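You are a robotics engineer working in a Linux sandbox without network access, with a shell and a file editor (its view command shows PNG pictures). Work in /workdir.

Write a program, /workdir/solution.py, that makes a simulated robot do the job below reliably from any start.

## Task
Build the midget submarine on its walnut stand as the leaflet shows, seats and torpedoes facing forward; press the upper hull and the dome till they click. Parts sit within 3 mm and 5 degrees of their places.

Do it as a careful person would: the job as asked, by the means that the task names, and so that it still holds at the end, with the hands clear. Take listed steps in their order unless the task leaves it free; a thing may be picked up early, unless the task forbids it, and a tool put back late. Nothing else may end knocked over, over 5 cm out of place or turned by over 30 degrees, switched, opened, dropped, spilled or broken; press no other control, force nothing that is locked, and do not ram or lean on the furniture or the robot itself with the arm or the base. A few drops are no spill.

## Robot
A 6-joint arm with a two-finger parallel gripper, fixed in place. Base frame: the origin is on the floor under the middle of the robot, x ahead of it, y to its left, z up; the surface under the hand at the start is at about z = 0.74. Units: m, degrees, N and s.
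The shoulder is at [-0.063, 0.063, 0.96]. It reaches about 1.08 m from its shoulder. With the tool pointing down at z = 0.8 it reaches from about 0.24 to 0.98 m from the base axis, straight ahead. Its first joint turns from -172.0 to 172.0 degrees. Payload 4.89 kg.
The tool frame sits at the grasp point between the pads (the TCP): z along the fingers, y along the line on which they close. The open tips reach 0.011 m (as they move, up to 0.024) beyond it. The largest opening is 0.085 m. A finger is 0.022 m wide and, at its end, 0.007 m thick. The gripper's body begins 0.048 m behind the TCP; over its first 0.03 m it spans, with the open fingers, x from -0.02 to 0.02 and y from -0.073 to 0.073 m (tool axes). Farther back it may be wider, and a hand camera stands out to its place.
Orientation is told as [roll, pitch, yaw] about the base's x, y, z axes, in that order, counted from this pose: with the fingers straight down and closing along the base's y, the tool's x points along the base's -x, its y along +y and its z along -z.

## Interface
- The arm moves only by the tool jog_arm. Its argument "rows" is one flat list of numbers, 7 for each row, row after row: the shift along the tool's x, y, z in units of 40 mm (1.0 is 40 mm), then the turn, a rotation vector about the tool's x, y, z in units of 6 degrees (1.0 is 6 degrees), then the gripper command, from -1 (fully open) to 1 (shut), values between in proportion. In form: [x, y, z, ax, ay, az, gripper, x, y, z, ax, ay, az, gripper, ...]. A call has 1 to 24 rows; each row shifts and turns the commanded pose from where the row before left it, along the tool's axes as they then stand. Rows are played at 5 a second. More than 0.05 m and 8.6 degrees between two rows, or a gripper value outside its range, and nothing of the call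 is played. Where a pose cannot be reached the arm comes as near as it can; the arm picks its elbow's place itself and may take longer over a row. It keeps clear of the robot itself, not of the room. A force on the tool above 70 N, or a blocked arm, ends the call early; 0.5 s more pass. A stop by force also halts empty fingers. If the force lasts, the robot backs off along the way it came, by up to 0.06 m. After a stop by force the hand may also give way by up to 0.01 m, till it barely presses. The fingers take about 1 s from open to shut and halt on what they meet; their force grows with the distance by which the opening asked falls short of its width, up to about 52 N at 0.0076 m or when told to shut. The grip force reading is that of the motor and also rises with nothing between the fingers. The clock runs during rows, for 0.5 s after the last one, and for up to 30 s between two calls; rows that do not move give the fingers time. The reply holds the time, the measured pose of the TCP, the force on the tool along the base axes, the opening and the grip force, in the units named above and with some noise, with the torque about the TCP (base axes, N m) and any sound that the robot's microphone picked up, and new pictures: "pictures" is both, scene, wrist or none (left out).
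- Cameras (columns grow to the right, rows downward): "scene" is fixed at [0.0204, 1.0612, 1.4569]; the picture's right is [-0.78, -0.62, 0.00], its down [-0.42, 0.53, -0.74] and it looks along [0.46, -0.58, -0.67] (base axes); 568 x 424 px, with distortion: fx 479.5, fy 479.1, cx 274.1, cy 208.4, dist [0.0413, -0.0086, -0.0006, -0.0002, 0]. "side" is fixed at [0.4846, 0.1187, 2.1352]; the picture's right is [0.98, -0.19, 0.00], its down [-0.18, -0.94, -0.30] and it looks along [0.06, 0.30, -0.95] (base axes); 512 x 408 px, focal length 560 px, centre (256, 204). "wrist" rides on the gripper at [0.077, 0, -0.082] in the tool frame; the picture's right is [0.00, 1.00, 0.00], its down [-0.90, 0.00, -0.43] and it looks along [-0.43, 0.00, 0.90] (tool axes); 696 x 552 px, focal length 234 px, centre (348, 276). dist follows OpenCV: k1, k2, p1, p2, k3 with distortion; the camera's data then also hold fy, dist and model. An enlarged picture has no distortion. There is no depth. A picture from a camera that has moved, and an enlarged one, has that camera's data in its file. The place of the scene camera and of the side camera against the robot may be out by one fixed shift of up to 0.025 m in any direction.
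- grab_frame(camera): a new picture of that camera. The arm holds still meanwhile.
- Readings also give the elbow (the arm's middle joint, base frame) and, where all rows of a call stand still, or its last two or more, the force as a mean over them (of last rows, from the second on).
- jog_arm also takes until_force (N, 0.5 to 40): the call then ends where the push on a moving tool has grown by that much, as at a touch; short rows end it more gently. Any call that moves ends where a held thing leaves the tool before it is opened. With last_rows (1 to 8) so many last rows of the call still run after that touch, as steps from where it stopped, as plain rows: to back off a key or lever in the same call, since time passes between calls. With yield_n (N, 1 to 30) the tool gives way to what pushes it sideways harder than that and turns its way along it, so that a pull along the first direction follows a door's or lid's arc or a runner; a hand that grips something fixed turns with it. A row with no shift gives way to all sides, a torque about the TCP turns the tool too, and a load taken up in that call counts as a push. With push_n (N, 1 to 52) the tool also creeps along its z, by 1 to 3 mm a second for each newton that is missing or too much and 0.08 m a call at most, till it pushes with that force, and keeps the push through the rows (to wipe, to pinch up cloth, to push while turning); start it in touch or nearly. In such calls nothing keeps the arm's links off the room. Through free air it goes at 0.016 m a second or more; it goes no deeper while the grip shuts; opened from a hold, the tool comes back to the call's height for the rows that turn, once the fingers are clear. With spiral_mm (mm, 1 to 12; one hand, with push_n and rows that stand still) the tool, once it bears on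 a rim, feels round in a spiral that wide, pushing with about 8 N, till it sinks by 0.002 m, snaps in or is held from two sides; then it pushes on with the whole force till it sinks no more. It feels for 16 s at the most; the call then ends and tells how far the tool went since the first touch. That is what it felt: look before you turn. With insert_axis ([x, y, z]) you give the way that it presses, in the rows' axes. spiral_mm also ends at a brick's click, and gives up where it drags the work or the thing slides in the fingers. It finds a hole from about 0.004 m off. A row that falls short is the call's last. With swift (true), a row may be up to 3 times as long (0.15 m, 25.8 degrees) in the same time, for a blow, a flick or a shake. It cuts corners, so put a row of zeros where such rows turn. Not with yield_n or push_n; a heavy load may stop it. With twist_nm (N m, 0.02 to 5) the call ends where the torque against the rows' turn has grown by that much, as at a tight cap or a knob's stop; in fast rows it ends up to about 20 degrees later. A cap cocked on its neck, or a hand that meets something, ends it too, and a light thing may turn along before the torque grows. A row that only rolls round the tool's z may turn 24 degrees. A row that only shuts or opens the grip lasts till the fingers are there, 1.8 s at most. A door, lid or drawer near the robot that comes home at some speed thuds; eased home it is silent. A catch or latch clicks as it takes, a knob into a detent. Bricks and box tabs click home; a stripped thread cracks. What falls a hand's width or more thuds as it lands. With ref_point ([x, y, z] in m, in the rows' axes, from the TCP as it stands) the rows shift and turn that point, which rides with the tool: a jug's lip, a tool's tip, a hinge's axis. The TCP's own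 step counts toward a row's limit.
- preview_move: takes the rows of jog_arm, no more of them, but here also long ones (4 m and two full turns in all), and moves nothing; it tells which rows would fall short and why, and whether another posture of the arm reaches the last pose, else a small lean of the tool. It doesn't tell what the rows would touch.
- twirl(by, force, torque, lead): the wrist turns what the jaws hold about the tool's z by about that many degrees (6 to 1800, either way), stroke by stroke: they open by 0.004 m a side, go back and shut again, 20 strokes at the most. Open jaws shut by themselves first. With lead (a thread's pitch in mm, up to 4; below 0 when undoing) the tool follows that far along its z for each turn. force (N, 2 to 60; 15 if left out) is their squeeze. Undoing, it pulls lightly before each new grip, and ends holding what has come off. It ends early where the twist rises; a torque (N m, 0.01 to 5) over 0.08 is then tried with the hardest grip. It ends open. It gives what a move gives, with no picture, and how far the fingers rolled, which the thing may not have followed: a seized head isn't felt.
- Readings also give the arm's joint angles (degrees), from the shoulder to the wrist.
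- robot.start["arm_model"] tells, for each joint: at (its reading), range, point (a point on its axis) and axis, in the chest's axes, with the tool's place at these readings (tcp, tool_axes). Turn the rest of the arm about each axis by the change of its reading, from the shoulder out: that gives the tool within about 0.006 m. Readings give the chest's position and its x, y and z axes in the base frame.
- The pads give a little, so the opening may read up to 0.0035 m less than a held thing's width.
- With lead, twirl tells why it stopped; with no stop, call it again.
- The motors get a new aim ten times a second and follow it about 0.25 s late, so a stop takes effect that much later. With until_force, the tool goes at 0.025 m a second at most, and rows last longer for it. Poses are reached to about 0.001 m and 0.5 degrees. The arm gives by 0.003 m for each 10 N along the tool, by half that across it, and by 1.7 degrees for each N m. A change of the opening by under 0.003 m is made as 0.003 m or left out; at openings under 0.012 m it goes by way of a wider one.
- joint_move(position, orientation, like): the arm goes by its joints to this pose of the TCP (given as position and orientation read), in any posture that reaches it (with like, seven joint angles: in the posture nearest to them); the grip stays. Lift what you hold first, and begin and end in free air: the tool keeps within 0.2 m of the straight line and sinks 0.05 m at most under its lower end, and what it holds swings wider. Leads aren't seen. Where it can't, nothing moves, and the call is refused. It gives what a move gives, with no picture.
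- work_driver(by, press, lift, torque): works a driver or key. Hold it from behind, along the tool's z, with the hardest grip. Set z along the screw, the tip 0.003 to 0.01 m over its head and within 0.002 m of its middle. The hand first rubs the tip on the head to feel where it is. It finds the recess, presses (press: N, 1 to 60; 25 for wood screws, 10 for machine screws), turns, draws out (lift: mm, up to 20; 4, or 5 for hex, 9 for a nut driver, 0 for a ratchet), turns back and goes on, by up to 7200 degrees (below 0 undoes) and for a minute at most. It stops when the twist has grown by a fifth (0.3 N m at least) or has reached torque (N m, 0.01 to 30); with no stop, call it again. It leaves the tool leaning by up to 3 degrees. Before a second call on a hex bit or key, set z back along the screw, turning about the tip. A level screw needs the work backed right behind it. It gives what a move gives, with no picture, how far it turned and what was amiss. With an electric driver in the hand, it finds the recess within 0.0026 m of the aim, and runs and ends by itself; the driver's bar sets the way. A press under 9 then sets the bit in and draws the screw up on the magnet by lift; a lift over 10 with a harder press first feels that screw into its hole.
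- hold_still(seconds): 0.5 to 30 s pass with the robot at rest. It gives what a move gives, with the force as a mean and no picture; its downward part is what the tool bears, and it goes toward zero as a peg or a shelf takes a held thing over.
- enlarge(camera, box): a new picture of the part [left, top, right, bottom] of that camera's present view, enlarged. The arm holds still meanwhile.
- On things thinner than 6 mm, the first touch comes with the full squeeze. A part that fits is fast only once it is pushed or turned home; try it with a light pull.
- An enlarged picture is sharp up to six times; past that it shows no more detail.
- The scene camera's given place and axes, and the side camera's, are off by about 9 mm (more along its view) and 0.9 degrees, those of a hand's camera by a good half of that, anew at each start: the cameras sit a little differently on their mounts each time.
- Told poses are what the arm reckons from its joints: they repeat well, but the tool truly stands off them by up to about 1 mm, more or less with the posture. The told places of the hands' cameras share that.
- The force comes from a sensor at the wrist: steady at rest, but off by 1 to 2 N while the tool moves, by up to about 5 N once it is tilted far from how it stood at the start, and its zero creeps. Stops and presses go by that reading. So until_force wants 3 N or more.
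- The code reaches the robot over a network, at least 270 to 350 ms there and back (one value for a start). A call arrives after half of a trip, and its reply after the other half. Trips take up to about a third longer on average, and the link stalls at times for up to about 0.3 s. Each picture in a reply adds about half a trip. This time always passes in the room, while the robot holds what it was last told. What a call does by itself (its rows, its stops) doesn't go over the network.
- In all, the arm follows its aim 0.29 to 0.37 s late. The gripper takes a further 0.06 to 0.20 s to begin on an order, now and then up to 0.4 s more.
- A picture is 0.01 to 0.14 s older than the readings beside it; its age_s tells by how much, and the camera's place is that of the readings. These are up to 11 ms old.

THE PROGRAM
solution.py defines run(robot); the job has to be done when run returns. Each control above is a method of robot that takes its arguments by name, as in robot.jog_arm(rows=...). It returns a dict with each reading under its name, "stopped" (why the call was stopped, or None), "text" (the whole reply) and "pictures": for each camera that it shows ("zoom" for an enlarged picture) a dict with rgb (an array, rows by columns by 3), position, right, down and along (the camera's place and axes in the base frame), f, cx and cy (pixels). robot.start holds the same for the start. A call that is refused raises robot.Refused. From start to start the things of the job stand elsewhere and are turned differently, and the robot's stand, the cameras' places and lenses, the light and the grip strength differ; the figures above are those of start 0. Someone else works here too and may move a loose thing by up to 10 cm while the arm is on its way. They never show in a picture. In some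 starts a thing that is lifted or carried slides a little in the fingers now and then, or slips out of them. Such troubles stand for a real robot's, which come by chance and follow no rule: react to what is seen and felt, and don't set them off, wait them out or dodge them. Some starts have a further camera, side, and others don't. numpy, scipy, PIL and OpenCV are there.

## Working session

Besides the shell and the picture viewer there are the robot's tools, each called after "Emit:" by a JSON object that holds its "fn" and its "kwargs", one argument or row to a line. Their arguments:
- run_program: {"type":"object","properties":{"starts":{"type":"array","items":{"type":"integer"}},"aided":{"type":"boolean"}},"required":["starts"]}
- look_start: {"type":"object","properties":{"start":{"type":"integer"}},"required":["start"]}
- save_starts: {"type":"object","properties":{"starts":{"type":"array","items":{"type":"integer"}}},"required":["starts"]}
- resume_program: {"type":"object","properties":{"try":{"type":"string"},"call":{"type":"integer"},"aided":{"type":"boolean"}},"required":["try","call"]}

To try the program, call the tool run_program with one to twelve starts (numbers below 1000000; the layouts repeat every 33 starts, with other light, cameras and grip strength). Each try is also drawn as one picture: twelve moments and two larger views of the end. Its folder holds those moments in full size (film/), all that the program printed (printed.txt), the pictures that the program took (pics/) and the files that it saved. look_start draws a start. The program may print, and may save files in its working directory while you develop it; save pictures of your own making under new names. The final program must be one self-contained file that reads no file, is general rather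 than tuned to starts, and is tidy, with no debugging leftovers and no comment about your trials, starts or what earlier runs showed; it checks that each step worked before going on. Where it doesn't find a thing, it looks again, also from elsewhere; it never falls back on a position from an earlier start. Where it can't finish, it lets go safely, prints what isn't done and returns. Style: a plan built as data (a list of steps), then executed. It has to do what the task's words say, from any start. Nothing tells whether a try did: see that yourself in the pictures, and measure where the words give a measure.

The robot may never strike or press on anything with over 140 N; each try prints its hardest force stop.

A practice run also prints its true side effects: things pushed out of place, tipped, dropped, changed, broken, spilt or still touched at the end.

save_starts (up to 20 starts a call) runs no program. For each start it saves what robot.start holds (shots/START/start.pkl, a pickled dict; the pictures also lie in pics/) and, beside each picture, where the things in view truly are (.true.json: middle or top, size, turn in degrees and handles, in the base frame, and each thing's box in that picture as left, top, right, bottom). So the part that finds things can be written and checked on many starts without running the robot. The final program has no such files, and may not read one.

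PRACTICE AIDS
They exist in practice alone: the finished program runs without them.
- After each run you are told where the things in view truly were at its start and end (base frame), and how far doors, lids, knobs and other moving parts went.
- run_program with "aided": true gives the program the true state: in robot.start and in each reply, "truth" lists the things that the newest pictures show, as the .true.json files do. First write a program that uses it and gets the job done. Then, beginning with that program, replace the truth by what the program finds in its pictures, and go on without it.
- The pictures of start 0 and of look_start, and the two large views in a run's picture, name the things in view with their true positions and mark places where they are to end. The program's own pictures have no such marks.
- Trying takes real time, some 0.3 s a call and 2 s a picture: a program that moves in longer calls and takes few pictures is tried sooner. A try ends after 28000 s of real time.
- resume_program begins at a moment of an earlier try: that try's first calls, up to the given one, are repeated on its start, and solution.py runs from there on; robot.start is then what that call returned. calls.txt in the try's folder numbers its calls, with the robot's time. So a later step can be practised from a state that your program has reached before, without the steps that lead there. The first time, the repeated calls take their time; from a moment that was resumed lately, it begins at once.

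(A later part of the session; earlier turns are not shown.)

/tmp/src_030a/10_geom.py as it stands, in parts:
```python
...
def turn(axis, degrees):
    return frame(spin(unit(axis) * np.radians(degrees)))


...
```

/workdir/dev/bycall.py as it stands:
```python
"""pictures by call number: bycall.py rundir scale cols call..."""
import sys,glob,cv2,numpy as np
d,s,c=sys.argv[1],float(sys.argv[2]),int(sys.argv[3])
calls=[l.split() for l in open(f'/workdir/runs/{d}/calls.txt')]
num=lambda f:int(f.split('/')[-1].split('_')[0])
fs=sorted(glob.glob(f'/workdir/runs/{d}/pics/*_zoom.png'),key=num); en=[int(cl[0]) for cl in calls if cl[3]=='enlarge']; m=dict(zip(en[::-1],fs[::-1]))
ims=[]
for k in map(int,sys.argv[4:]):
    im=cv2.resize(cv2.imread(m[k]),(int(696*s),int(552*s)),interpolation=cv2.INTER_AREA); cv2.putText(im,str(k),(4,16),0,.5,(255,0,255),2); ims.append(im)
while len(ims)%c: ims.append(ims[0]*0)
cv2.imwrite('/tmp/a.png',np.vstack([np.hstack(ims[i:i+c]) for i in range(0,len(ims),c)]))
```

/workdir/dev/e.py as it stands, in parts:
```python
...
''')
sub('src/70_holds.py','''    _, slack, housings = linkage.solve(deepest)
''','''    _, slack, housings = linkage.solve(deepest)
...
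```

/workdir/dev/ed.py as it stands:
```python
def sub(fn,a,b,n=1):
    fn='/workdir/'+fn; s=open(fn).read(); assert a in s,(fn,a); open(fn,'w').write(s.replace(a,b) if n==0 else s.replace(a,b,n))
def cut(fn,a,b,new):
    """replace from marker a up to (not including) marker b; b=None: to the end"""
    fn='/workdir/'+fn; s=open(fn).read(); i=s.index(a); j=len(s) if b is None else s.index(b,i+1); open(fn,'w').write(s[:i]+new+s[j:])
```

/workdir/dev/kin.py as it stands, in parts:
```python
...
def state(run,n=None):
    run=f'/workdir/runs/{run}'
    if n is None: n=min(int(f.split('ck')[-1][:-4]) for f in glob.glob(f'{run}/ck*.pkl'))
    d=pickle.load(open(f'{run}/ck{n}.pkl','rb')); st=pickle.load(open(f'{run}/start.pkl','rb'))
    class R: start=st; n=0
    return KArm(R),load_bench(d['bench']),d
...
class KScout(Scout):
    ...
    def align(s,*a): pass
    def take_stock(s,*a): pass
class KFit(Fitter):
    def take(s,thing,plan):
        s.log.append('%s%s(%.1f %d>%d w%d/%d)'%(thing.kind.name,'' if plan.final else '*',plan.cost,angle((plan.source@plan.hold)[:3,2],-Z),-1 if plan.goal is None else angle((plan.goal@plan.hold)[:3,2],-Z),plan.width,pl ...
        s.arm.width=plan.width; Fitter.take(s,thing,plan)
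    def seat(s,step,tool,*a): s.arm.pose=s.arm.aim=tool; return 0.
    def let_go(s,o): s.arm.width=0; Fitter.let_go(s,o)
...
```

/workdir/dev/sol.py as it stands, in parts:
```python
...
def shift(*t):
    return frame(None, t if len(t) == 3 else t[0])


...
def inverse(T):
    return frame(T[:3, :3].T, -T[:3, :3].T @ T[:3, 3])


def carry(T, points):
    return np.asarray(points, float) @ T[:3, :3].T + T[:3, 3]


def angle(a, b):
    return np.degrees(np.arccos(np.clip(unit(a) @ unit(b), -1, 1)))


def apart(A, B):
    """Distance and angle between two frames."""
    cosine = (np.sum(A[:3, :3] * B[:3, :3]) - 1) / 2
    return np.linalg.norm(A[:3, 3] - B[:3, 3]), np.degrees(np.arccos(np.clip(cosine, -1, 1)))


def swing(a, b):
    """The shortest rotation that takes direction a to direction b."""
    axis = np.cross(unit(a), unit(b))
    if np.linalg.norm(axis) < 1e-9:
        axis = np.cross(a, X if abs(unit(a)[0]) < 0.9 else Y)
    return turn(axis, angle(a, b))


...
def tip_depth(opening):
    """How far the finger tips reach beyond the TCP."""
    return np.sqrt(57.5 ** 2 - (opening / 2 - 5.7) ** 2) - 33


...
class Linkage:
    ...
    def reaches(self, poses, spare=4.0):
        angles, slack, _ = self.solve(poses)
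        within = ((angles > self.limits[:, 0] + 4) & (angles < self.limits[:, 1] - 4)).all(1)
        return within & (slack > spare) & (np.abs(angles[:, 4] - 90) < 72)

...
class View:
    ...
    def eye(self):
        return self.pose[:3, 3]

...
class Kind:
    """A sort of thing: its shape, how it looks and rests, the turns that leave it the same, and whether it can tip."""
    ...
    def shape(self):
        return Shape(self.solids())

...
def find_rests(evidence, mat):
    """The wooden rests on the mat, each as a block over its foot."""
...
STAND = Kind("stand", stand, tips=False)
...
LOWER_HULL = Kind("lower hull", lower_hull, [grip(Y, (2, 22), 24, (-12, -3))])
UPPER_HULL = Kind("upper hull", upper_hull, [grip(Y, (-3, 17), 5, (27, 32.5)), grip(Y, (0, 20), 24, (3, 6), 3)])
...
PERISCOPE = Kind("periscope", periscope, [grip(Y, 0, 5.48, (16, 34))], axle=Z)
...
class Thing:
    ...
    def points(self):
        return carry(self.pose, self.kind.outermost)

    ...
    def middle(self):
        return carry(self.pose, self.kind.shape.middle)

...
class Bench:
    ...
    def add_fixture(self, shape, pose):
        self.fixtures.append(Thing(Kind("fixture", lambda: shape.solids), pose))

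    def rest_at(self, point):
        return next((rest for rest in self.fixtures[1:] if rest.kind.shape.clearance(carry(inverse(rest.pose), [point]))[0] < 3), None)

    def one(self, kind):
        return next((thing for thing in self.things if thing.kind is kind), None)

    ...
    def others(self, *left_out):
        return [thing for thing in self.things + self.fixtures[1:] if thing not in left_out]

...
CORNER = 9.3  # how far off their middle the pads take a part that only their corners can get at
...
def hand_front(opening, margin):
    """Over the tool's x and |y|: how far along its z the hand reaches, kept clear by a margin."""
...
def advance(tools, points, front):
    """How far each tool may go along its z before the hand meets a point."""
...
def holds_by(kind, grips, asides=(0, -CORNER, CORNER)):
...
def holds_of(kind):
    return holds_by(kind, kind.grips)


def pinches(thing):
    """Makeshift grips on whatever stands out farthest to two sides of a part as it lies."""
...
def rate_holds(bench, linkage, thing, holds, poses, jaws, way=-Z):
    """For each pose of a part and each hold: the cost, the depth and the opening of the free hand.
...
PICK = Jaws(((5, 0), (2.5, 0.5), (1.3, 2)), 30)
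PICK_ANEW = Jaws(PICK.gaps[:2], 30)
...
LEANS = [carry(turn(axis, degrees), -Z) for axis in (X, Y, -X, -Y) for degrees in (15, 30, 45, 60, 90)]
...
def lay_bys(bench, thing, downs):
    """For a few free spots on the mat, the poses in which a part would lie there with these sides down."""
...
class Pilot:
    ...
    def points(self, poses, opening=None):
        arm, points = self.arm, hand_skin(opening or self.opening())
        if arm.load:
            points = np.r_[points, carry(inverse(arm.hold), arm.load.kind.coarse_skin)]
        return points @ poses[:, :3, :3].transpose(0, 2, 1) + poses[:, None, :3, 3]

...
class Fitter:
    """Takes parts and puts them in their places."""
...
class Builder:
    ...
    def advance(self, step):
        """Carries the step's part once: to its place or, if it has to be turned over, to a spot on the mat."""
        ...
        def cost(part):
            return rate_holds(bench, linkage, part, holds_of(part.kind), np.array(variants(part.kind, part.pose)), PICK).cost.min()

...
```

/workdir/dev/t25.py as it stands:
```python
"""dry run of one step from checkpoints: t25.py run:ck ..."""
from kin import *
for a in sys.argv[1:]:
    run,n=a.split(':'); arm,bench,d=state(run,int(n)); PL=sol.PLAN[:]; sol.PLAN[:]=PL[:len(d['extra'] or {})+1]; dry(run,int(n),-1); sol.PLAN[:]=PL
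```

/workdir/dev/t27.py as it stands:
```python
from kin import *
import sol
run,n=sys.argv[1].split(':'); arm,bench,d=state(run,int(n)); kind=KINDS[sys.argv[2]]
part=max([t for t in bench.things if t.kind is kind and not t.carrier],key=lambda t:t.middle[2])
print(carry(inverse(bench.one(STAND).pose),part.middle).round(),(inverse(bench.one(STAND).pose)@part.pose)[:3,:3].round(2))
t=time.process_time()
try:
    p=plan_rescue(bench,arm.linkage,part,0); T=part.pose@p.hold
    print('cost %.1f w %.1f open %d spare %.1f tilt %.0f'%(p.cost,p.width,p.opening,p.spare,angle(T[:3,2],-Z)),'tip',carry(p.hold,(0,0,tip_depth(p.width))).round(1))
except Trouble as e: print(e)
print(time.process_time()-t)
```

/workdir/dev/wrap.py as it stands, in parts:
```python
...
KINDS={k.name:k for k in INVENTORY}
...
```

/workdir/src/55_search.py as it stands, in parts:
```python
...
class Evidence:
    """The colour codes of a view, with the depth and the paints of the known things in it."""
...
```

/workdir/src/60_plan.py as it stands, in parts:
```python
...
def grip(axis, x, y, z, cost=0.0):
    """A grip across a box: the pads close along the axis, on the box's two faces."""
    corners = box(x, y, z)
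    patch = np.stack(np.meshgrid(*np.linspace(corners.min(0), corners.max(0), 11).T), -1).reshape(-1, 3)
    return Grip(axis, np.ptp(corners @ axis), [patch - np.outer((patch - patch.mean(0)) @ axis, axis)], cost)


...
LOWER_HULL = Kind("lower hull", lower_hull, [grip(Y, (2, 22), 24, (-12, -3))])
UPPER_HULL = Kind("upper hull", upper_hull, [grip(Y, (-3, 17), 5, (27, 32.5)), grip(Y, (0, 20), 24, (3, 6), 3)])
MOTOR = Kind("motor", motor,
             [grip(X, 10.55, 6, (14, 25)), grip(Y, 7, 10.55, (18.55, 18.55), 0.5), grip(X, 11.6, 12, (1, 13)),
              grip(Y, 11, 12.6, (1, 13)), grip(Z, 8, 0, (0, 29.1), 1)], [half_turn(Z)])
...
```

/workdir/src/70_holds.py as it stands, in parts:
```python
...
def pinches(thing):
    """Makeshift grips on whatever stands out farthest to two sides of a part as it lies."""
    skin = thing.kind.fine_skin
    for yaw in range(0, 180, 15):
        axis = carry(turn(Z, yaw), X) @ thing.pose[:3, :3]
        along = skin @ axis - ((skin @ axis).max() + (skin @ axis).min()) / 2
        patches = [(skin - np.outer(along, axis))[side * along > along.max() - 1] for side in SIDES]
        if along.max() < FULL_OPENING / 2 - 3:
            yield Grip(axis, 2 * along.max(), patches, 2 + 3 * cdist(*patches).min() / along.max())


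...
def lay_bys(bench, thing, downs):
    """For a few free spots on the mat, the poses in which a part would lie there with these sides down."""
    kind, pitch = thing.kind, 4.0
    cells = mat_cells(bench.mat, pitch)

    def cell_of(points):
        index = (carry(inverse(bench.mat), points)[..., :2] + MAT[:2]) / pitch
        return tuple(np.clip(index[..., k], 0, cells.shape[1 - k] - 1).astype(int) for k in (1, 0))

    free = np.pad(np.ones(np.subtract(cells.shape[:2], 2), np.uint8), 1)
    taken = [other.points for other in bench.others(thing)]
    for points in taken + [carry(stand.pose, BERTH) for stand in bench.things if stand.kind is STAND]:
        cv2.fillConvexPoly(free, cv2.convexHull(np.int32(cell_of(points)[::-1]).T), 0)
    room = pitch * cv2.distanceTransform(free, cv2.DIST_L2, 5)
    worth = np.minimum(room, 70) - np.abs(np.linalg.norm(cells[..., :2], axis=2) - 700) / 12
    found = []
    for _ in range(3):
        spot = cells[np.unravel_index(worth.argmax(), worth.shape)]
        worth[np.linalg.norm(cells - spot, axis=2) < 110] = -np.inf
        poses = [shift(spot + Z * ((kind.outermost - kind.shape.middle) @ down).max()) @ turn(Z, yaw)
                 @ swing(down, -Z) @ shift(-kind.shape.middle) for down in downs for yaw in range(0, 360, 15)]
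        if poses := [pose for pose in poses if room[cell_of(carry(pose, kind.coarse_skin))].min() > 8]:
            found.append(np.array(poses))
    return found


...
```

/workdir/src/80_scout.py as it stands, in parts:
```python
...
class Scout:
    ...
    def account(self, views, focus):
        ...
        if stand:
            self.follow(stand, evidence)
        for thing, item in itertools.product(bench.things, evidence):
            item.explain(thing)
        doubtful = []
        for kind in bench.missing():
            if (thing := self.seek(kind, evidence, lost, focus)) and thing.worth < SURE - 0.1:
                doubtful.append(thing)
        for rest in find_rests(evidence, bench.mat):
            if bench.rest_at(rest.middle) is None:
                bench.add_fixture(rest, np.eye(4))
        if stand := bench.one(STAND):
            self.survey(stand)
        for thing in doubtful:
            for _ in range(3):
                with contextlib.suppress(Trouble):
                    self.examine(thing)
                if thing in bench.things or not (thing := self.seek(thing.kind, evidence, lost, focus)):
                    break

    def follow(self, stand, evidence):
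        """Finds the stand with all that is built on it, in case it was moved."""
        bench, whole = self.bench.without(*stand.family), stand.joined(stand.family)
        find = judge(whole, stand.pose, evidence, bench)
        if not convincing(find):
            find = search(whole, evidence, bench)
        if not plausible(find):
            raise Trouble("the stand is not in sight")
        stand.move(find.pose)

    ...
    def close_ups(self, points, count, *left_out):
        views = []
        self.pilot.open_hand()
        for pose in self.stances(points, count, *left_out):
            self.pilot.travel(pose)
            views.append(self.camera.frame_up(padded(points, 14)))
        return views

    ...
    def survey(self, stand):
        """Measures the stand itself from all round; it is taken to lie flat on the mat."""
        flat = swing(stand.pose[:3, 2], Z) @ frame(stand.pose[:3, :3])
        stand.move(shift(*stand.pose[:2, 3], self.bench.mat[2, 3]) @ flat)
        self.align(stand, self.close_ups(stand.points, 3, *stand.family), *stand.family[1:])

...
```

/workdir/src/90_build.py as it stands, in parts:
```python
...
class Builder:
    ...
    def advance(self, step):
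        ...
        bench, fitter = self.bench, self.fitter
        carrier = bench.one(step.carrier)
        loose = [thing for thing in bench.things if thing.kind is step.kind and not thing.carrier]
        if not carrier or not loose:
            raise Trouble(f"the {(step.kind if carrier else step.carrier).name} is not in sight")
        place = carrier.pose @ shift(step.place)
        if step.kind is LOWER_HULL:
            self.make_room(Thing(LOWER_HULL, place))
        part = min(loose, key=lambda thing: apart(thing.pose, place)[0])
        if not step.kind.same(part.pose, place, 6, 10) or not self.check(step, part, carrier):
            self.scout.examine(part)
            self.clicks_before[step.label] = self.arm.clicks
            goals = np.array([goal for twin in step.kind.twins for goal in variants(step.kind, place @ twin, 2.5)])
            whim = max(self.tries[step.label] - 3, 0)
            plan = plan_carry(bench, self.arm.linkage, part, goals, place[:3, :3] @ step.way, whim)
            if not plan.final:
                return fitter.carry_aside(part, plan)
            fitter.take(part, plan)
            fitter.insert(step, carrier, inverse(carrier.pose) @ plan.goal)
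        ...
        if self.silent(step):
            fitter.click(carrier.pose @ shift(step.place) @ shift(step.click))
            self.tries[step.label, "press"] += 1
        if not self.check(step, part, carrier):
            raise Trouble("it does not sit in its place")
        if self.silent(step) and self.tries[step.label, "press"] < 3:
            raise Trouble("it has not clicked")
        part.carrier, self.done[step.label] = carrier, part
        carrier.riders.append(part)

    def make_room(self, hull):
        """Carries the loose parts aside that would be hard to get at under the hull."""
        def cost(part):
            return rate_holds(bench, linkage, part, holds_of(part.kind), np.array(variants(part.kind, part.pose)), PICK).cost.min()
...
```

View /tmp/a.png

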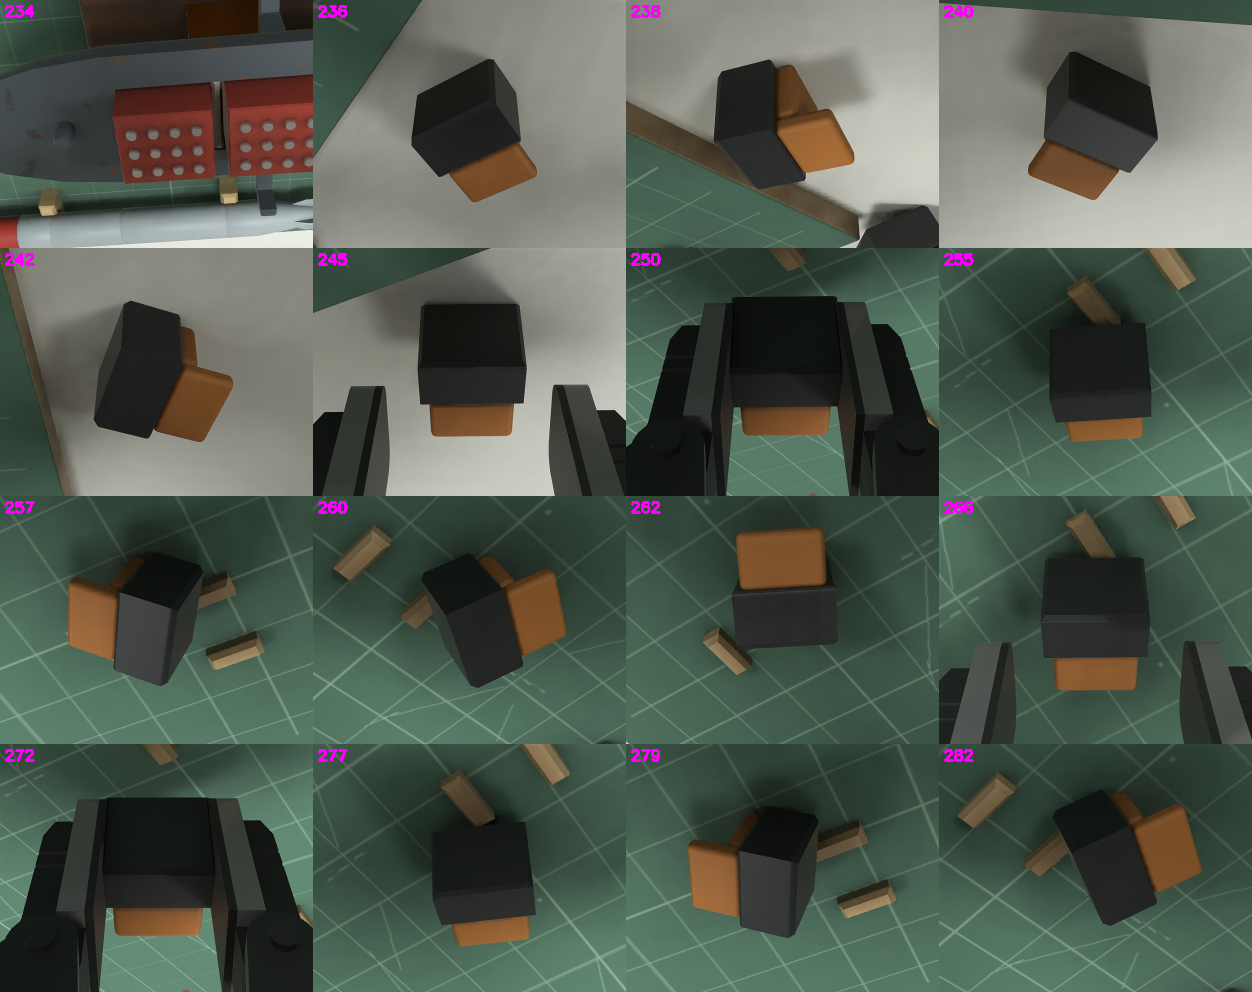

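```bash
cd /workdir/dev && python - <<'E'
from ed import *
f='src/80_scout.py'
sub(f,'''        for rest in find_rests(evidence, bench.mat):
            if bench.rest_at(rest.middle) is None:
                bench.add_fixture(rest, np.eye(4))
        if stand := bench.one(STAND):
            self.survey(stand)''','''        self.note_rests(evidence)
        if stand := bench.one(STAND):
            self.survey(stand)''')
sub(f,'''    def follow(self, stand, evidence):''','''    def note_rests(self, evidence):
        for rest in find_rests(evidence, self.bench.mat):
            if self.bench.rest_at(rest.middle) is None:
                self.bench.add_fixture(rest, np.eye(4))

    def uncover(self, points):
        """Looks where a large part has lain, for the rests that it hid."""
        self.note_rests([Evidence(view, self.bench.mat, self.bench.things) for view in self.close_ups(points, 3)])

    def follow(self, stand, evidence):''')
f='src/90_build.py'
sub(f,'''        part = min(loose, key=lambda thing: apart(thing.pose, place)[0])
''','''        part = min(loose, key=lambda thing: apart(thing.pose, place)[0])
        lair = part.points
''')
sub(f,'''        carrier.riders.append(part)

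''','''        carrier.riders.append(part)
        if step.kind in (LOWER_HULL, UPPER_HULL):
            self.scout.uncover(lair)

''')
sub('src/70_holds.py','taken = [other.points for other in bench.others(thing)]','taken = [other.points for other in bench.others()]')
E
sed -i 's/lair/bed/g' ../src/90_build.py; ../build.sh; sed -n '/^class Evidence/,/^class Kind/p' ../src/55_search.py; ls ../runs/038_start6011/ck* ../runs/038_start6008/ck* | xargs -n1 basename | sort -V | tr '\n' ' '; cd ..; python dev/bycall.py 038_start6011 0.5 2 $(grep enlarge runs/038_start6011/calls.txt | tail -4 | awk '{printf "%s ",$1}'); cp /tmp/a.png /tmp/b.png;  python dev/bycall.py 038_start6008 0.5 2 $(grep enlarge runs/038_start6008/calls.txt | tail -4 | awk '{printf "%s ",$1}'); python -c "
import cv2,numpy as np; cv2.imwrite('/tmp/a.png',np.hstack([cv2.imread('/tmp/b.png'),cv2.imread('/tmp/a.png')]))"; sed -n '/^def upper_hull/,/^def /p;/^def periscope/,/^def /p;/^def stand/,/^def /p' src/20_kit.py
```

```text
class Evidence:
    """The colour codes of a view, with the depth and the paints of the known things in it."""

    def __init__(self, view, mat, known=()):
        self.view = view
        ground = view.on_level(np.stack(np.meshgrid(*map(np.arange, view.size)), -1), mat[2, 3])
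        on_mat = (np.abs(carry(inverse(mat), ground)[..., :2]) + 3 < MAT[:2]).all(-1)
        codes = np.ravel_multi_index([np.searchsorted((steps[1:] + steps[:-1]) / 2, channel) for steps, channel
                                      in zip(COLOUR_STEPS, cv2.split(view.colours))], [len(s) for s in COLOUR_STEPS])
        self.codes = (codes + ON_MAT * on_mat).astype(np.int32)
        self.depths = np.full(codes[::CELL, ::CELL].shape, np.inf, np.float32)
        self.paints = np.zeros(self.depths.shape, np.int32)
        for screen in view.screens:
            self.cover(*screen)
        for thing in known:
            self.explain(thing)

    def explain(self, thing):
        """Takes a thing as known. A small one may show any of its paints anywhere."""
        view, shape = self.view, thing.kind.shape
        if not view.shows(view.project(thing.points), -100).any():
            return
        cells = np.argwhere(silhouette(view, shape, thing.pose)[::CELL, ::CELL])
        depth, paint, _ = shape.cast(carry(inverse(thing.pose), view.eye), view.rays(CELL * cells[:, ::-1]) @ thing.pose[:3, :3])
        nearer = depth < self.depths[tuple(cells.T)]
        cells, own = tuple(cells[nearer].T), sum({1 << solid.paint for solid in shape.solids})
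        self.depths[cells], self.paints[cells] = depth[nearer], own if thing.kind.small else 1 << paint[nearer]
        around = np.bitwise_or.reduce([np.roll(self.paints, step, (0, 1)) for step in itertools.product((-1, 0, 1), repeat=2)])
        y, x = np.nonzero(around.repeat(CELL, 0).repeat(CELL, 1)[:view.size[1], :view.size[0]] * (self.codes != UNSEEN))
        plain = self.codes[y, x] % EXPLAINED
        self.codes[y, x] = plain + EXPLAINED * (paints_of_codes()[plain] & around[y // CELL, x // CELL] > 0)

    def without(self, things):
        other = copy.deepcopy(self, {id(self.view): self.view}) if things else self
        for thing in things:
            other.explain(thing)
        return other

    def cover(self, shape, pose):
        self.codes[silhouette(self.view, shape, pose) > 0] = UNSEEN

    def at(self, points):
        """The codes at which points show."""
        pixels = self.view.project(points)
        x, y = np.moveaxis(np.clip(pixels + 0.5, 0, self.view.size - 1).astype(int), -1, 0)
        rays = points - self.view.eye
        in_front = np.einsum("...i,...i", rays, rays) < (self.depths[y // CELL, x // CELL] + 4) ** 2
        return np.where(in_front & self.view.shows(pixels, 0), self.codes[y, x], UNSEEN)


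def ground_level(mat, points):
    """The height of the mat or of the table under each point."""
    on_mat = (np.abs(carry(inverse(mat), points)[..., :2]) < MAT[:2]).all(-1)
    return mat[2, 3] - MAT[2] * ~on_mat


class Kind:
ck60.pkl ck60.pkl ck88.pkl ck113.pkl ck134.pkl ck141.pkl ck183.pkl ck200.pkl ck208.pkl ck210.pkl ck233.pkl ck254.pkl ck264.pkl ck281.pkl ck291.pkl ck296.pkl ck316.pkl ck337.pkl ck355.pkl ck376.pkl ck400.pkl ck402.pkl ck422.pkl ck430.pkl ck442.pkl ck466.pkl ck490.pkl ck495.pkl ck514.pkl ck528.pkl ck540.pkl ck566.pkl ck566.pkl ck594.pkl ck621.pkl ck628.pkl ck648.pkl ck655.pkl ck687.pkl ck716.pkl ck754.pkl ck779.pkl ck782.pkl ck820.pkl ck840.pkl ck883.pkl ck897.pkl ck918.pkl ck958.pkl ck980.pkl ck1017.pkl ck1040.pkl ck1076.pkl ck1098.pkl ck1155.pkl ck1214.pkl ck1273.pkl ck1333.pkl def periscope():
    yield Solid(lathe(Z, [(0, 2.3), (1, 2.85), (13.9, 2.85)], sides=16), "steel")
    yield Solid(lathe(Z, [(13.9, 5.48), (34.5, 5.48), (36, 4.55)]), "steel")
    yield Solid(rod(Z, (36, 62), 2.48, sides=16), "steel")
    yield Solid(lathe(Z, [(62, 3.6), (68.5, 3.6), (70, 2.6)], sides=16), "steel")


def dome():
def upper_hull():
    def shell(profile, paint):
        return Solid(lathe(X, profile, sides=12, arc=(0, 180)), paint)

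    yield shell(HULL[:3] + [(-82.8, 24)], "grey")
    yield shell([(108.3, 24)] + HULL[3:], "grey")
    yield shell([(-82.8, 23.7), (108.3, 23.7)], "glass")
    for x in (-14.3, 43.6):
        yield shell([(x - 1.6, 24.6), (x + 1.6, 24.6)], "grey")
    yield Solid(prism(X, [(-12, 20.9), (12, 20.9), (-6.2, 23.3), (6.2, 23.3), (0, 24.1)], (-82.8, 108.3)), "grey")
    yield Solid(box((-70, 122), 9, (20, 26.8)), "grey")
    yield Solid(box((-151.8, -118.4), 5.6, (3, 18)), "grey")
    for x, y, z in (((-8, 32), 5, (26.8, 33.8)), ((75, 105), 4, (26.8, 33.8)), ((-144, -126), 2.9, (18, 25))):
        yield Solid(tapered(x, y, z, (1, 1, 1.3)), "slate")


def stand():
def stand():
    yield Solid(box(124.85, (-21.8, 84.85), (0, 18.1), 3.1, 3), "walnut")
    yield Solid(box(39.8, (-18.85, -7.25), (18.1, 25.65)), "walnut", [box(35.45, (-15.6, -10.55), (19.3, 25.9))])
    for pillar in ((-65.8, -40.25), (60.25, 85.8)):
        yield Solid(box(pillar, (28.15, 51.85), (18.1, 45.7)), "brass", [box((-60.4, 80.4), (31.65, 48.35), (37.4, 46))])


def tip_depth(opening):
```

View /tmp/a.png

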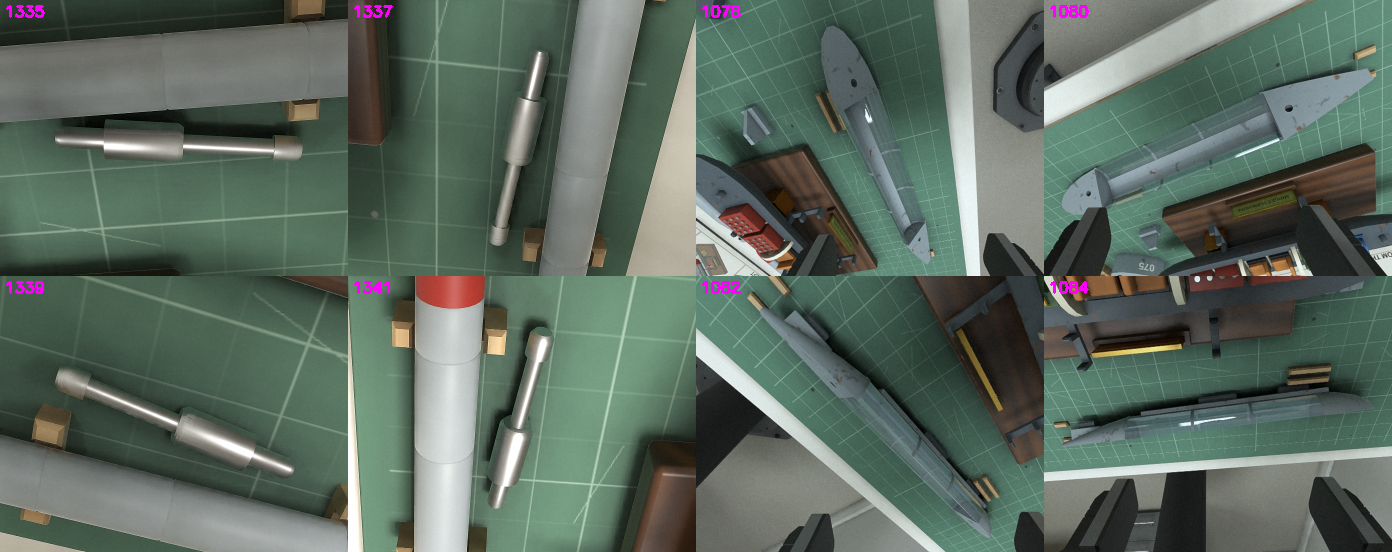

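```bash
cd /workdir/dev && grep -E "#(7[12][0-9]) " ../runs/038_start6008/log.txt | cut -c1-200; grep -A12 "^TAKE upper" ../runs/038_start6020/log.txt | cut -c1-220 | head -20; grep -n "^HULL" -A1 ../src/20_kit.py; sed -n '/^def fin/,/^def /p' ../src/20_kit.py; cat > t28.py <<'E'
from kin import *
run,n=sys.argv[1].split(':'); arm,bench,d=state(run,int(n)); kind=KINDS[sys.argv[2]]
part=max([t for t in bench.things if t.kind is kind and not t.carrier],key=lambda t:t.middle[2]); L=arm.linkage
print((inverse(bench.mat)@part.pose)[:3].round(2))
for g in [*kind.grips,*pinches(part)]:
    try: h=holds_by(kind,[g],CORNER*np.arange(-2,3))
    except TypeError: print('none',g.axis.round(2),round(g.width,1)); continue
    c=rate_holds(bench,L,part,h,part.pose[None],PICK,np.zeros(3)).cost[0]; print(g.axis.round(2),round(g.width,1),round(g.cost,1),len(c),c.min().round(1),np.isfinite(c).sum())
print([(d.round(2),round(m)) for d,m in kind.footings if m>5])
print([carry(inverse(bench.mat),[f.points.min(0),f.points.max(0)]).round().tolist() for f in bench.fixtures[1:] if np.linalg.norm(f.middle-part.middle)<80])
E
OMP_NUM_THREADS=1 python t28.py 038_start6011:1333 periscope;  OMP_NUM_THREADS=1 python t28.py 038_start6008:1076 "upper hull"
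```

```text
TAKE upper hull final 1 cost 0.6 w 10.0 open 20/16 tilt 0>0 tip [ 7.   0.  27.4] axis [ 0. -1.  0.] #720 t=1669
TAKE upper hull final 1 cost 0.6 w 10.0 open 20/16 tilt 0>0 tip [ 7.   0.  27.4] axis [0. 1. 0.] #438 t=1050
    sight upper hull #441: t[-0.07 -0.19 -0.  ] r[0.   0.   0.04] sup 0.56 len 952
    held: op 9.9 f 29.9
    load #447 t[-0.02 -0.17  0.02] r[ 0.01  0.07 -0.02] 0.71/180 | t[-0.09 -0.11  0.44] r[ 0.01  0.17 -0.02] 0.71/174 | t[-0.1  -0.11  0.46] r[ 0.01  0.18 -0.02] 0.71/174 |
    sight lower hull #448: t[-0.09  0.1   0.  ] r[ 0.   -0.    0.03] sup 0.72 len 529
   #450 jog_arm t=1078.8 {'until_force': 5.0} 22 [519.  566.  873.7] [-0.3, -0.2, -44.9] F [0.2, 0.0, 0.3] M [0.03, 0.05, -0.03] op 0.0099 29.5 | stopped in row 20: the force on the tool changed by as much as was asked; 
  press 9 0.1:5 0.1:7 0.2:11 0.1:3 0.0:1
  in 1.1 t[0.45 0.23 1.27] r[-0.16 -0.    0.11] #455
   #461 jog_arm t=1101.0 {'until_force': 5.0} 15 [521.9 562.1 879.8] [-0.2, -0.2, -44.9] F [0.3, 0.1, 0.9] M [-0.05, 0.02, 0.03] op 0.0 31.9 | stopped in row 11: the force on the tool changed by as much as was asked; the
   #466 ODD ['heard: snap'] ['heard']
  press 56.0 0.1:6 0.2:12 0.3:18 0.4:24 1.4:28 1.3:12 1.2:4 1.2:2
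    align whole #474: t[ 0.13 -0.04  0.  ] r[ 0.   -0.    0.01] sup 0.75 len 1128
    square upper hull #474: t[0.04 0.03 0.15] r[ 0.   -0.    0.05] sup 0.72 len 1164
33:HULL = [(-165, 5.2), (-110, 19.5), (-85.5, 24), (110, 24), (130, 22), (148, 17), (160, 10), (165, 3)]
34-
def fin():
    yield Solid(box(14, 6.45, (0, 10.7)), "grey", [box(9.5, 3.5, (-0.1, 7.5))])
    yield Solid(prism(Y, [(-14, 10.7), (14, 10.7), (-2.9, 33.7), (-14, 33.7)], 1.86), "grey")


def propeller():
[[  0.02   0.13   0.99  93.09]
 [  0.15   0.98  -0.13 133.06]
 [ -0.99   0.16   0.     5.21]]
[0. 1. 0.] 11.0 0.0 168 inf 0
[0.12 0.78 0.61] 46.3 8.4 24 inf 0
[0.14 0.91 0.38] 31.7 12.6 14 inf 0
[0.15 0.98 0.13] 16.1 16.8 28 inf 0
[ 0.15  0.98 -0.13] 15.9 17.0 28 inf 0
[ 0.14  0.91 -0.38] 31.5 12.6 18 inf 0
[ 0.12  0.78 -0.61] 46.2 8.5 20 inf 0
[ 0.09  0.6  -0.79] 58.2 5.7 28 inf 0
[ 0.06  0.38 -0.92] 66.4 3.9 56 inf 0
[ 0.02  0.13 -0.99] 70.0 2.3 108 inf 0
[-0.02 -0.13 -0.99] 70.0 2.3 112 inf 0
[-0.06 -0.38 -0.92] 66.4 3.9 56 inf 0
[-0.09 -0.6  -0.79] 58.3 5.7 28 inf 0
[(array([-0.99, -0.13, -0.  ]), 7), (array([-0.99,  0.13,  0.  ]), 7), (array([-0.92, -0.38,  0.  ]), 7), (array([-0.92,  0.38, -0.  ]), 7), (array([-0.79, -0.61, -0.  ]), 7), (array([-0.79,  0.61,  0.  ]), 8), (array([-0.61, -0.79,  0.  ]), 7), (array([-0.61,  0.79, -0.  ]), 7), (array([-0.38, -0.92,  0.  ]), 8), (array([-0.38,  0.92,  0.  ]), 7), (array([-0.13, -0.99, -0.  ]), 7), (array([-0.13,  0.99, -0.  ]), 7), (array([ 0.13, -0.99, -0.  ]), 7), (array([0.13, 0.99, 0.  ]), 7), (array([ 0.38, -0.92,  0.  ]), 7), (array([ 0.38,  0.92, -0.  ]), 7), (array([ 0.61, -0.79, -0.  ]), 7), (array([0.61, 0.79, 0.  ]), 7), (array([ 0.79, -0.61,  0.  ]), 7), (array([ 0.79,  0.61, -0.  ]), 7), (array([ 0.92, -0.38, -0.  ]), 8), (array([0.92,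 0.38, 0.  ]), 7), (array([ 0.99, -0.13,  0.  ]), 7), (array([0.99, 0.13, 0.  ]), 7)]
[[[74.0, 133.0, 0.0], [74.0, 149.0, 14.0]], [[164.0, 133.0, 0.0], [163.0, 150.0, 14.0]], [[164.0, 161.0, 0.0], [164.0, 171.0, 14.0]]]
[[   1.      0.03   -0.04   46.79]
 [   0.05   -0.62    0.79 -107.7 ]
 [   0.     -0.79   -0.62   24.08]]
[0. 1. 0.] 10.0 0.0 46 inf 0
[0. 1. 0.] 48.0 3 130 inf 0
none [ 0.05 -0.62  0.79] 52.2
[(array([-0.  , -0.77,  0.63]), 20), (array([-0., -0., -1.]), 65), (array([0., 0., 1.]), 10), (array([0.  , 0.77, 0.63]), 20)]
[]
```

```bash
cd /workdir/dev && cat > t29.py <<'E'
from kin import *
arm,bench,d=state('038_start6011',1333); kind=PERISCOPE
part=max([t for t in bench.things if t.kind is kind and not t.carrier],key=lambda t:t.middle[2]); L=arm.linkage
g=list(pinches(part))[8]; h=holds_by(kind,[g],CORNER*np.arange(-2,3)); print([len(p) for p in g.patches])
T=part.pose@h.frames
for k in np.flatnonzero(T[:,2,2]<-.8):
    out=[]
    for t in [None]+bench.others(part):
        if t is None: continue
        r=advance(T[k:k+1],carry(t.pose,t.kind.fine_skin),hand_front(75,1))[0]
        if r<h.most[k]: out.append((t.kind.name,round(r,1)))
    print((inverse(bench.mat)@T[k])[:3,3].round(),(inverse(bench.mat)@T[k])[:3,2].round(2),'least %.1f most %.1f'%(h.least[k],h.most[k]),out,L.reaches(T[k:k+1],2))
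E
OMP_NUM_THREADS=1 python t29.py
```

```text
[6, 11]
[128. 129.   5.] [ 0.1   0.38 -0.92] least -15.6 most -10.4 [('torpedo', np.float64(-29.1)), ('lower hull', np.float64(-26.2)), ('battery', np.float64(-25.1)), ('upper hull', np.float64(-33.0)), ('bow casing', np.float64(-40.0)), ('fixture', np.float64(-17.4))] [ True]
[128. 129.   5.] [ 0.1   0.38 -0.92] least -15.6 most -10.4 [('torpedo', np.float64(-29.1)), ('lower hull', np.float64(-26.1)), ('battery', np.float64(-38.7)), ('upper hull', np.float64(-55.3)), ('bow casing', np.float64(-63.2)), ('fixture', np.float64(-17.4))] [False]
[128. 129.   5.] [ 0.04  0.13 -0.99] least -16.6 most -11.4 [('torpedo', np.float64(-32.3)), ('battery', np.float64(-14.4)), ('upper hull', np.float64(-29.9)), ('bow casing', np.float64(-39.4)), ('fixture', np.float64(-16.3))] [ True]
[128. 129.   5.] [ 0.04  0.13 -0.99] least -16.6 most -11.4 [('torpedo', np.float64(-32.3)), ('upper hull', np.float64(-19.9)), ('fixture', np.float64(-16.3))] [False]
[128. 129.   5.] [-0.03 -0.12 -0.99] least -15.9 most -10.7 [('torpedo', np.float64(-35.3)), ('bow casing', np.float64(-14.7)), ('fixture', np.float64(-15.2))] [ True]
[128. 129.   5.] [-0.03 -0.12 -0.99] least -15.9 most -10.7 [('torpedo', np.float64(-35.3)), ('fixture', np.float64(-15.2))] [False]
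[128. 129.   5.] [-0.1  -0.36 -0.93] least -15.0 most -9.8 [('torpedo', np.float64(-37.7)), ('fixture', np.float64(-14.5))] [ True]
[128. 129.   5.] [-0.1  -0.36 -0.93] least -15.0 most -9.8 [('torpedo', np.float64(-37.7)), ('fixture', np.float64(-78.4)), ('fixture', np.float64(-14.5))] [False]
```

```bash
cd /workdir/dev && python - <<'E'
from ed import *
f='src/70_holds.py'
sub(f,'''    skin = thing.kind.fine_skin
    for yaw in range(0, 180, 15):
        axis = carry(turn(Z, yaw), X) @ thing.pose[:3, :3]
''','''    skin = thing.kind.fine_skin
    x, y, _ = thing.pose[:3, np.ptp(skin, axis=0).argmax()]
    for yaw in np.degrees(np.arctan2(y, x)) + np.arange(0, 180, 15):
        axis = carry(turn(Z, yaw), X) @ thing.pose[:3, :3]
''')
sub('src/60_plan.py','''UPPER_HULL = Kind("upper hull", upper_hull, [grip(Y, (-3, 17), 5, (27, 32.5)), grip(Y, (0, 20), 24, (3, 6), 3)])''',
'''UPPER_HULL = Kind("upper hull", upper_hull,
                  [grip(Y, (-3, 17), 5, (27, 32.5)), grip(Y, (0, 20), 24, (3, 6), 3),
                   grip(Z, (-96, -86), 0, (0, 23.8), 3), grip(Z, (112, 122), 6, (0, 26.8), 3)])''')
E
../build.sh; OMP_NUM_THREADS=1 python t27.py 038_start6011:1333 periscope; OMP_NUM_THREADS=1 python t28.py 038_start6008:1076 "upper hull"; OMP_NUM_THREADS=1 python t25.py 038_start6011:1333 038_start6008:1076 2>&1 | cut -c1-300; sed -n '/^def lathe/,/^def /p' ../src/10_geom.py
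```

```text
[129. 128.   5.] [[ 0.02  0.13  0.99]
 [ 0.15  0.98 -0.13]
 [-0.99  0.16  0.  ]]
cost 5.1 w 70.0 open 80 spare 1.2 tilt 6 tip [-1.7 -9.3 35. ]
3.730159866
[[   1.      0.03   -0.04   46.79]
 [   0.05   -0.62    0.79 -107.7 ]
 [   0.     -0.79   -0.62   24.08]]
[0. 1. 0.] 10.0 0.0 46 inf 0
[0. 1. 0.] 48.0 3 130 inf 0
[0. 0. 1.] 23.8 3 78 8.2 3
[0. 0. 1.] 26.8 3 84 inf 0
[ 0.   -0.62  0.79] 44.2 2.0 120 2.3 38
[(array([-0.  , -0.77,  0.63]), 20), (array([-0., -0., -1.]), 65), (array([0., 0., 1.]), 10), (array([0.  , 0.77, 0.63]), 20)]
[]
038_start6011 left 0 rows 80s cpu 10s periscope*(5.1 6>-1 w70/80) periscope(7.2 29>60 w10/21)
Traceback (most recent call last):
  File "/workdir/dev/t25.py", line 4, in <module>
    run,n=a.split(':'); arm,bench,d=state(run,int(n)); PL=sol.PLAN[:]; sol.PLAN[:]=PL[:len(d['extra'] or {})+1]; dry(run,int(n),-1); sol.PLAN[:]=PL
                                                                                                                 ~~~^^^^^^^^^^^^^^^
  File "/workdir/dev/kin.py", line 55, in dry
    b.build(); print(run,'left',len(b.left()),'rows %ds cpu %ds'%(arm.rows/5,time.process_time()-t),' '.join(b.fitter.log)); return b
    ~~~~~~~^^
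  File "/workdir/dev/sol.py", line 2475, in build
    self.advance(step)
    ~~~~~~~~~~~~^^^^^^
  File "/workdir/dev/sol.py", line 2513, in advance
    self.scout.uncover(bed)
    ~~~~~~~~~~~~~~~~~~^^^^^
  File "/workdir/dev/sol.py", line 2024, in uncover
    self.note_rests([Evidence(view, self.bench.mat, self.bench.things) for view in self.close_ups(points, 3)])
                     ~~~~~~~~^^^^^^^^^^^^^^^^^^^^^^^^^^^^^^^^^^^^^^^^^
  File "/workdir/dev/sol.py", line 1015, in __init__
    ground = view.on_level(np.stack(np.meshgrid(*map(np.arange, view.size)), -1), mat[2, 3])
             ^^^^^^^^^^^^^
AttributeError: 'NoneType' object has no attribute 'on_level'
def lathe(axis, profile, at=(0, 0, 0), sides=24, arc=(0, 360)):
    """Points of a turned body; the profile lists (place along the axis, radius)."""
    u, v = (X, Y) if axis is Z else (Y, Z)
    angles = np.radians(np.linspace(*arc, sides + 1))[:sides if arc[1] - arc[0] == 360 else None]
    ring = np.outer(np.cos(angles), u) + np.outer(np.sin(angles), v)
    return np.concatenate([np.add(at, axis * s + ring * r) for s, r in profile])


def rod(axis, ends, radius, at=(0, 0, 0), sides=24, arc=(0, 360)):
```

```bash
cd /workdir/dev && python - <<'E'
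from ed import *
sub('dev/kin.py',"    def take_stock(s,*a): pass\n","    def take_stock(s,*a): pass\n    def uncover(s,p): s.close_ups(p,3)\n")
sub('dev/kin.py',"        s.arm.width=plan.width; Fitter.take(s,thing,plan)","        s.arm.width=plan.width; Fitter.take(s,thing,plan)\n        if os.environ.get('V'): print('   ',thing.kind.name,'to',plan.goal is not None and (carry(inverse(s.bench.mat)@plan.goal,thing.kind.shape.middle).round(),(inverse(s.bench.mat)@plan.goal)[:3,0].round(2),'lean %d'%angle(plan.goal[:3,2],Z)),'tip',carry(plan.hold,(0,0,tip_depth(plan.width))).round(1))")
E
V=1 AUDIT=1 OMP_NUM_THREADS=1 python t25.py 038_start6008:1076 2>&1 | cut -c1-300
```

```text
    upper hull to (array([-302.,  -54.,  151.]), array([-0.13,  0.48, -0.87]), 'lean 59') tip [-82.4  -4.6  11.9]
    upper hull to (array([ 0., 41., 88.]), array([ 1., -0.,  0.]), 'lean 0') tip [15.5  0.  34.4]
     !! close (np.float64(0.6301723028964349), 'upper hull', 0, 40, 16) ['advance', 'let_go', 'let_go', 'move']
     !! close (np.float64(-3.6127443700490813), 'upper hull', 111, 112, 0) ['advance', 'click', 'click', 'feel']
     !! close (np.float64(-3.5980641135322413), 'upper hull', 0, 32, 0) ['advance', 'click', 'click', 'move']
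038_start6008 left 0 rows 136s cpu 13s upper hull*(58.1 56>52 w23/29) upper hull(3.7 14>45 w10/20)
```

```bash
cd /workdir/dev && cat > t29.py <<'E'
from kin import *
arm,bench,d=state('038_start6008',1076); kind=UPPER_HULL
part=max([t for t in bench.things if t.kind is kind and not t.carrier],key=lambda t:t.middle[2]); L=arm.linkage
h=holds_of(kind); take=rate_holds(bench,L,part,h,part.pose[None],PICK).cost[0]
ks=np.flatnonzero(np.isfinite(take))
for k in ks: print(k,h.frames[k][:3,3].round(),h.frames[k][:3,2].round(2),h.frames[k][:3,0].round(2),h.least[k].round(1),h.fair[k].round(1),h.most[k].round(1),take[k].round(1))
for deg in (30,45,52,60):
  for yaw in (0,180):
    down=carry(turn(X,-deg),-Z)
    P=bench.mat@shift(150,-115,0)@shift(Z*((kind.outermost-kind.shape.middle)@down).max())@turn(Z,yaw)@swing(down,-Z)@shift(-kind.shape.middle)
    print(deg,yaw,(inverse(bench.mat)@P)[:3,1].round(2),rate_holds(bench,L,part,h,P[None],PICK_ANEW).cost[0,ks].round(1))
for P in lay_bys(bench,part,LEANS): print(len(P),carry(inverse(bench.mat)@P[0],kind.shape.middle).round(),np.unique(np.abs(P[:,2,0]).round(1),return_counts=True))
E
OMP_NUM_THREADS=1 python t29.py
```

```text
144 [-86.  -8.  12.] [ 0.87  0.5  -0.  ] [ 0.5  -0.87  0.  ] -24.1 -24.1 -18.8 10.4
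146 [-84.  -7.  12.] [ 0.71  0.71 -0.  ] [-0.71  0.71 -0.  ] -23.1 -23.1 -17.9 8.2
150 [-84.  -7.  12.] [ 0.71  0.71 -0.  ] [ 0.71 -0.71  0.  ] -23.1 -23.1 -17.9 8.2
30 0 [0.   0.87 0.5 ] [inf inf inf]
30 180 [-0.   -0.87  0.5 ] [inf inf inf]
45 0 [0.   0.71 0.71] [inf inf inf]
45 180 [-0.   -0.71  0.71] [inf inf inf]
52 0 [0.   0.62 0.79] [inf inf inf]
52 180 [-0.   -0.62  0.79] [inf inf inf]
60 0 [0.   0.5  0.87] [inf inf inf]
60 180 [-0.   -0.5   0.87] [inf inf inf]
76 [-302.  -54.  129.] (array([0.7, 0.9, 1. ]), array([ 8, 20, 48]))
54 [ 282. -106.  151.] (array([0.9, 1. ]), array([ 6, 48]))
63 [-274.   54.  151.] (array([0.9, 1. ]), array([15, 48]))
```

```bash
cd /workdir/dev && cat > t29.py <<'E'
from kin import *
arm,bench,d=state('038_start6008',1076); kind=UPPER_HULL
part=max([t for t in bench.things if t.kind is kind and not t.carrier],key=lambda t:t.middle[2]); L=arm.linkage
h=holds_of(kind); take=rate_holds(bench,L,part,h,part.pose[None],PICK).cost[0]
ks=np.flatnonzero(np.isfinite(take))
for deg in (45,55):
 for up in (0,10,20,30,45):
  for x,yaw in ((150,0),(150,180),(-150,0),(-150,180)):
    down=carry(turn(X,deg),-Z)
    P=bench.mat@shift(x,-115,up)@shift(Z*((kind.outermost-kind.shape.middle)@down).max())@turn(Z,yaw)@swing(down,-Z)@shift(-kind.shape.middle)
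    print(deg,up,x,yaw,(inverse(bench.mat)@P)[:3,1].round(2),rate_holds(bench,L,part,h,P[None],PICK_ANEW).cost[0,ks].round(1),end=' | ')
  print()
E
OMP_NUM_THREADS=1 python t29.py
```

```text
45 0 150 0 [ 0.    0.71 -0.71] [inf 7.6 7.6] | 45 0 150 180 [-0.   -0.71 -0.71] [inf inf inf] | 45 0 -150 0 [ 0.    0.71 -0.71] [10.4  7.6  7.6] | 45 0 -150 180 [-0.   -0.71 -0.71] [inf inf inf] | 
45 10 150 0 [ 0.    0.71 -0.71] [inf 7.6 7.6] | 45 10 150 180 [-0.   -0.71 -0.71] [inf inf inf] | 45 10 -150 0 [ 0.    0.71 -0.71] [10.4  7.6  7.6] | 45 10 -150 180 [-0.   -0.71 -0.71] [inf inf inf] | 
45 20 150 0 [ 0.    0.71 -0.71] [10.4  7.6  7.6] | 45 20 150 180 [-0.   -0.71 -0.71] [inf inf inf] | 45 20 -150 0 [ 0.    0.71 -0.71] [10.4  7.6  7.6] | 45 20 -150 180 [-0.   -0.71 -0.71] [10.6  7.8  7.8] | 
45 30 150 0 [ 0.    0.71 -0.71] [10.4  7.6  7.6] | 45 30 150 180 [-0.   -0.71 -0.71] [inf inf inf] | 45 30 -150 0 [ 0.    0.71 -0.71] [10.4  7.6  7.6] | 45 30 -150 180 [-0.   -0.71 -0.71] [10.6  7.8  7.8] | 
45 45 150 0 [ 0.    0.71 -0.71] [10.4  7.6  7.6] | 45 45 150 180 [-0.   -0.71 -0.71] [inf inf inf] | 45 45 -150 0 [ 0.    0.71 -0.71] [10.4  7.6  7.6] | 45 45 -150 180 [-0.   -0.71 -0.71] [10.4  7.6  7.6] | 
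55 0 150 0 [-0.    0.57 -0.82] [9.1 6.6 6.6] | 55 0 150 180 [-0.   -0.57 -0.82] [inf 6.6 6.6] | 55 0 -150 0 [-0.    0.57 -0.82] [9.1 6.6 6.6] | 55 0 -150 180 [-0.   -0.57 -0.82] [inf 6.7 6.7] | 
55 10 150 0 [-0.    0.57 -0.82] [9.1 6.6 6.6] | 55 10 150 180 [-0.   -0.57 -0.82] [inf 6.6 6.6] | 55 10 -150 0 [-0.    0.57 -0.82] [9.1 6.6 6.6] | 55 10 -150 180 [-0.   -0.57 -0.82] [inf 6.7 6.7] | 
55 20 150 0 [-0.    0.57 -0.82] [9.1 6.6 6.6] | 55 20 150 180 [-0.   -0.57 -0.82] [inf 6.6 6.6] | 55 20 -150 0 [-0.    0.57 -0.82] [9.1 6.6 6.6] | 55 20 -150 180 [-0.   -0.57 -0.82] [9.1 6.6 6.6] | 
55 30 150 0 [-0.    0.57 -0.82] [9.1 6.6 6.6] | 55 30 150 180 [-0.   -0.57 -0.82] [inf 6.6 6.6] | 55 30 -150 0 [-0.    0.57 -0.82] [9.1 6.6 6.6] | 55 30 -150 180 [-0.   -0.57 -0.82] [9.1 6.6 6.6] | 
55 45 150 0 [-0.    0.57 -0.82] [9.1 6.6 6.6] | 55 45 150 180 [-0.   -0.57 -0.82] [inf 6.6 6.6] | 55 45 -150 0 [-0.    0.57 -0.82] [9.1 6.6 6.6] | 55 45 -150 180 [-0.   -0.57 -0.82] [9.1 6.6 6.6] | 
```

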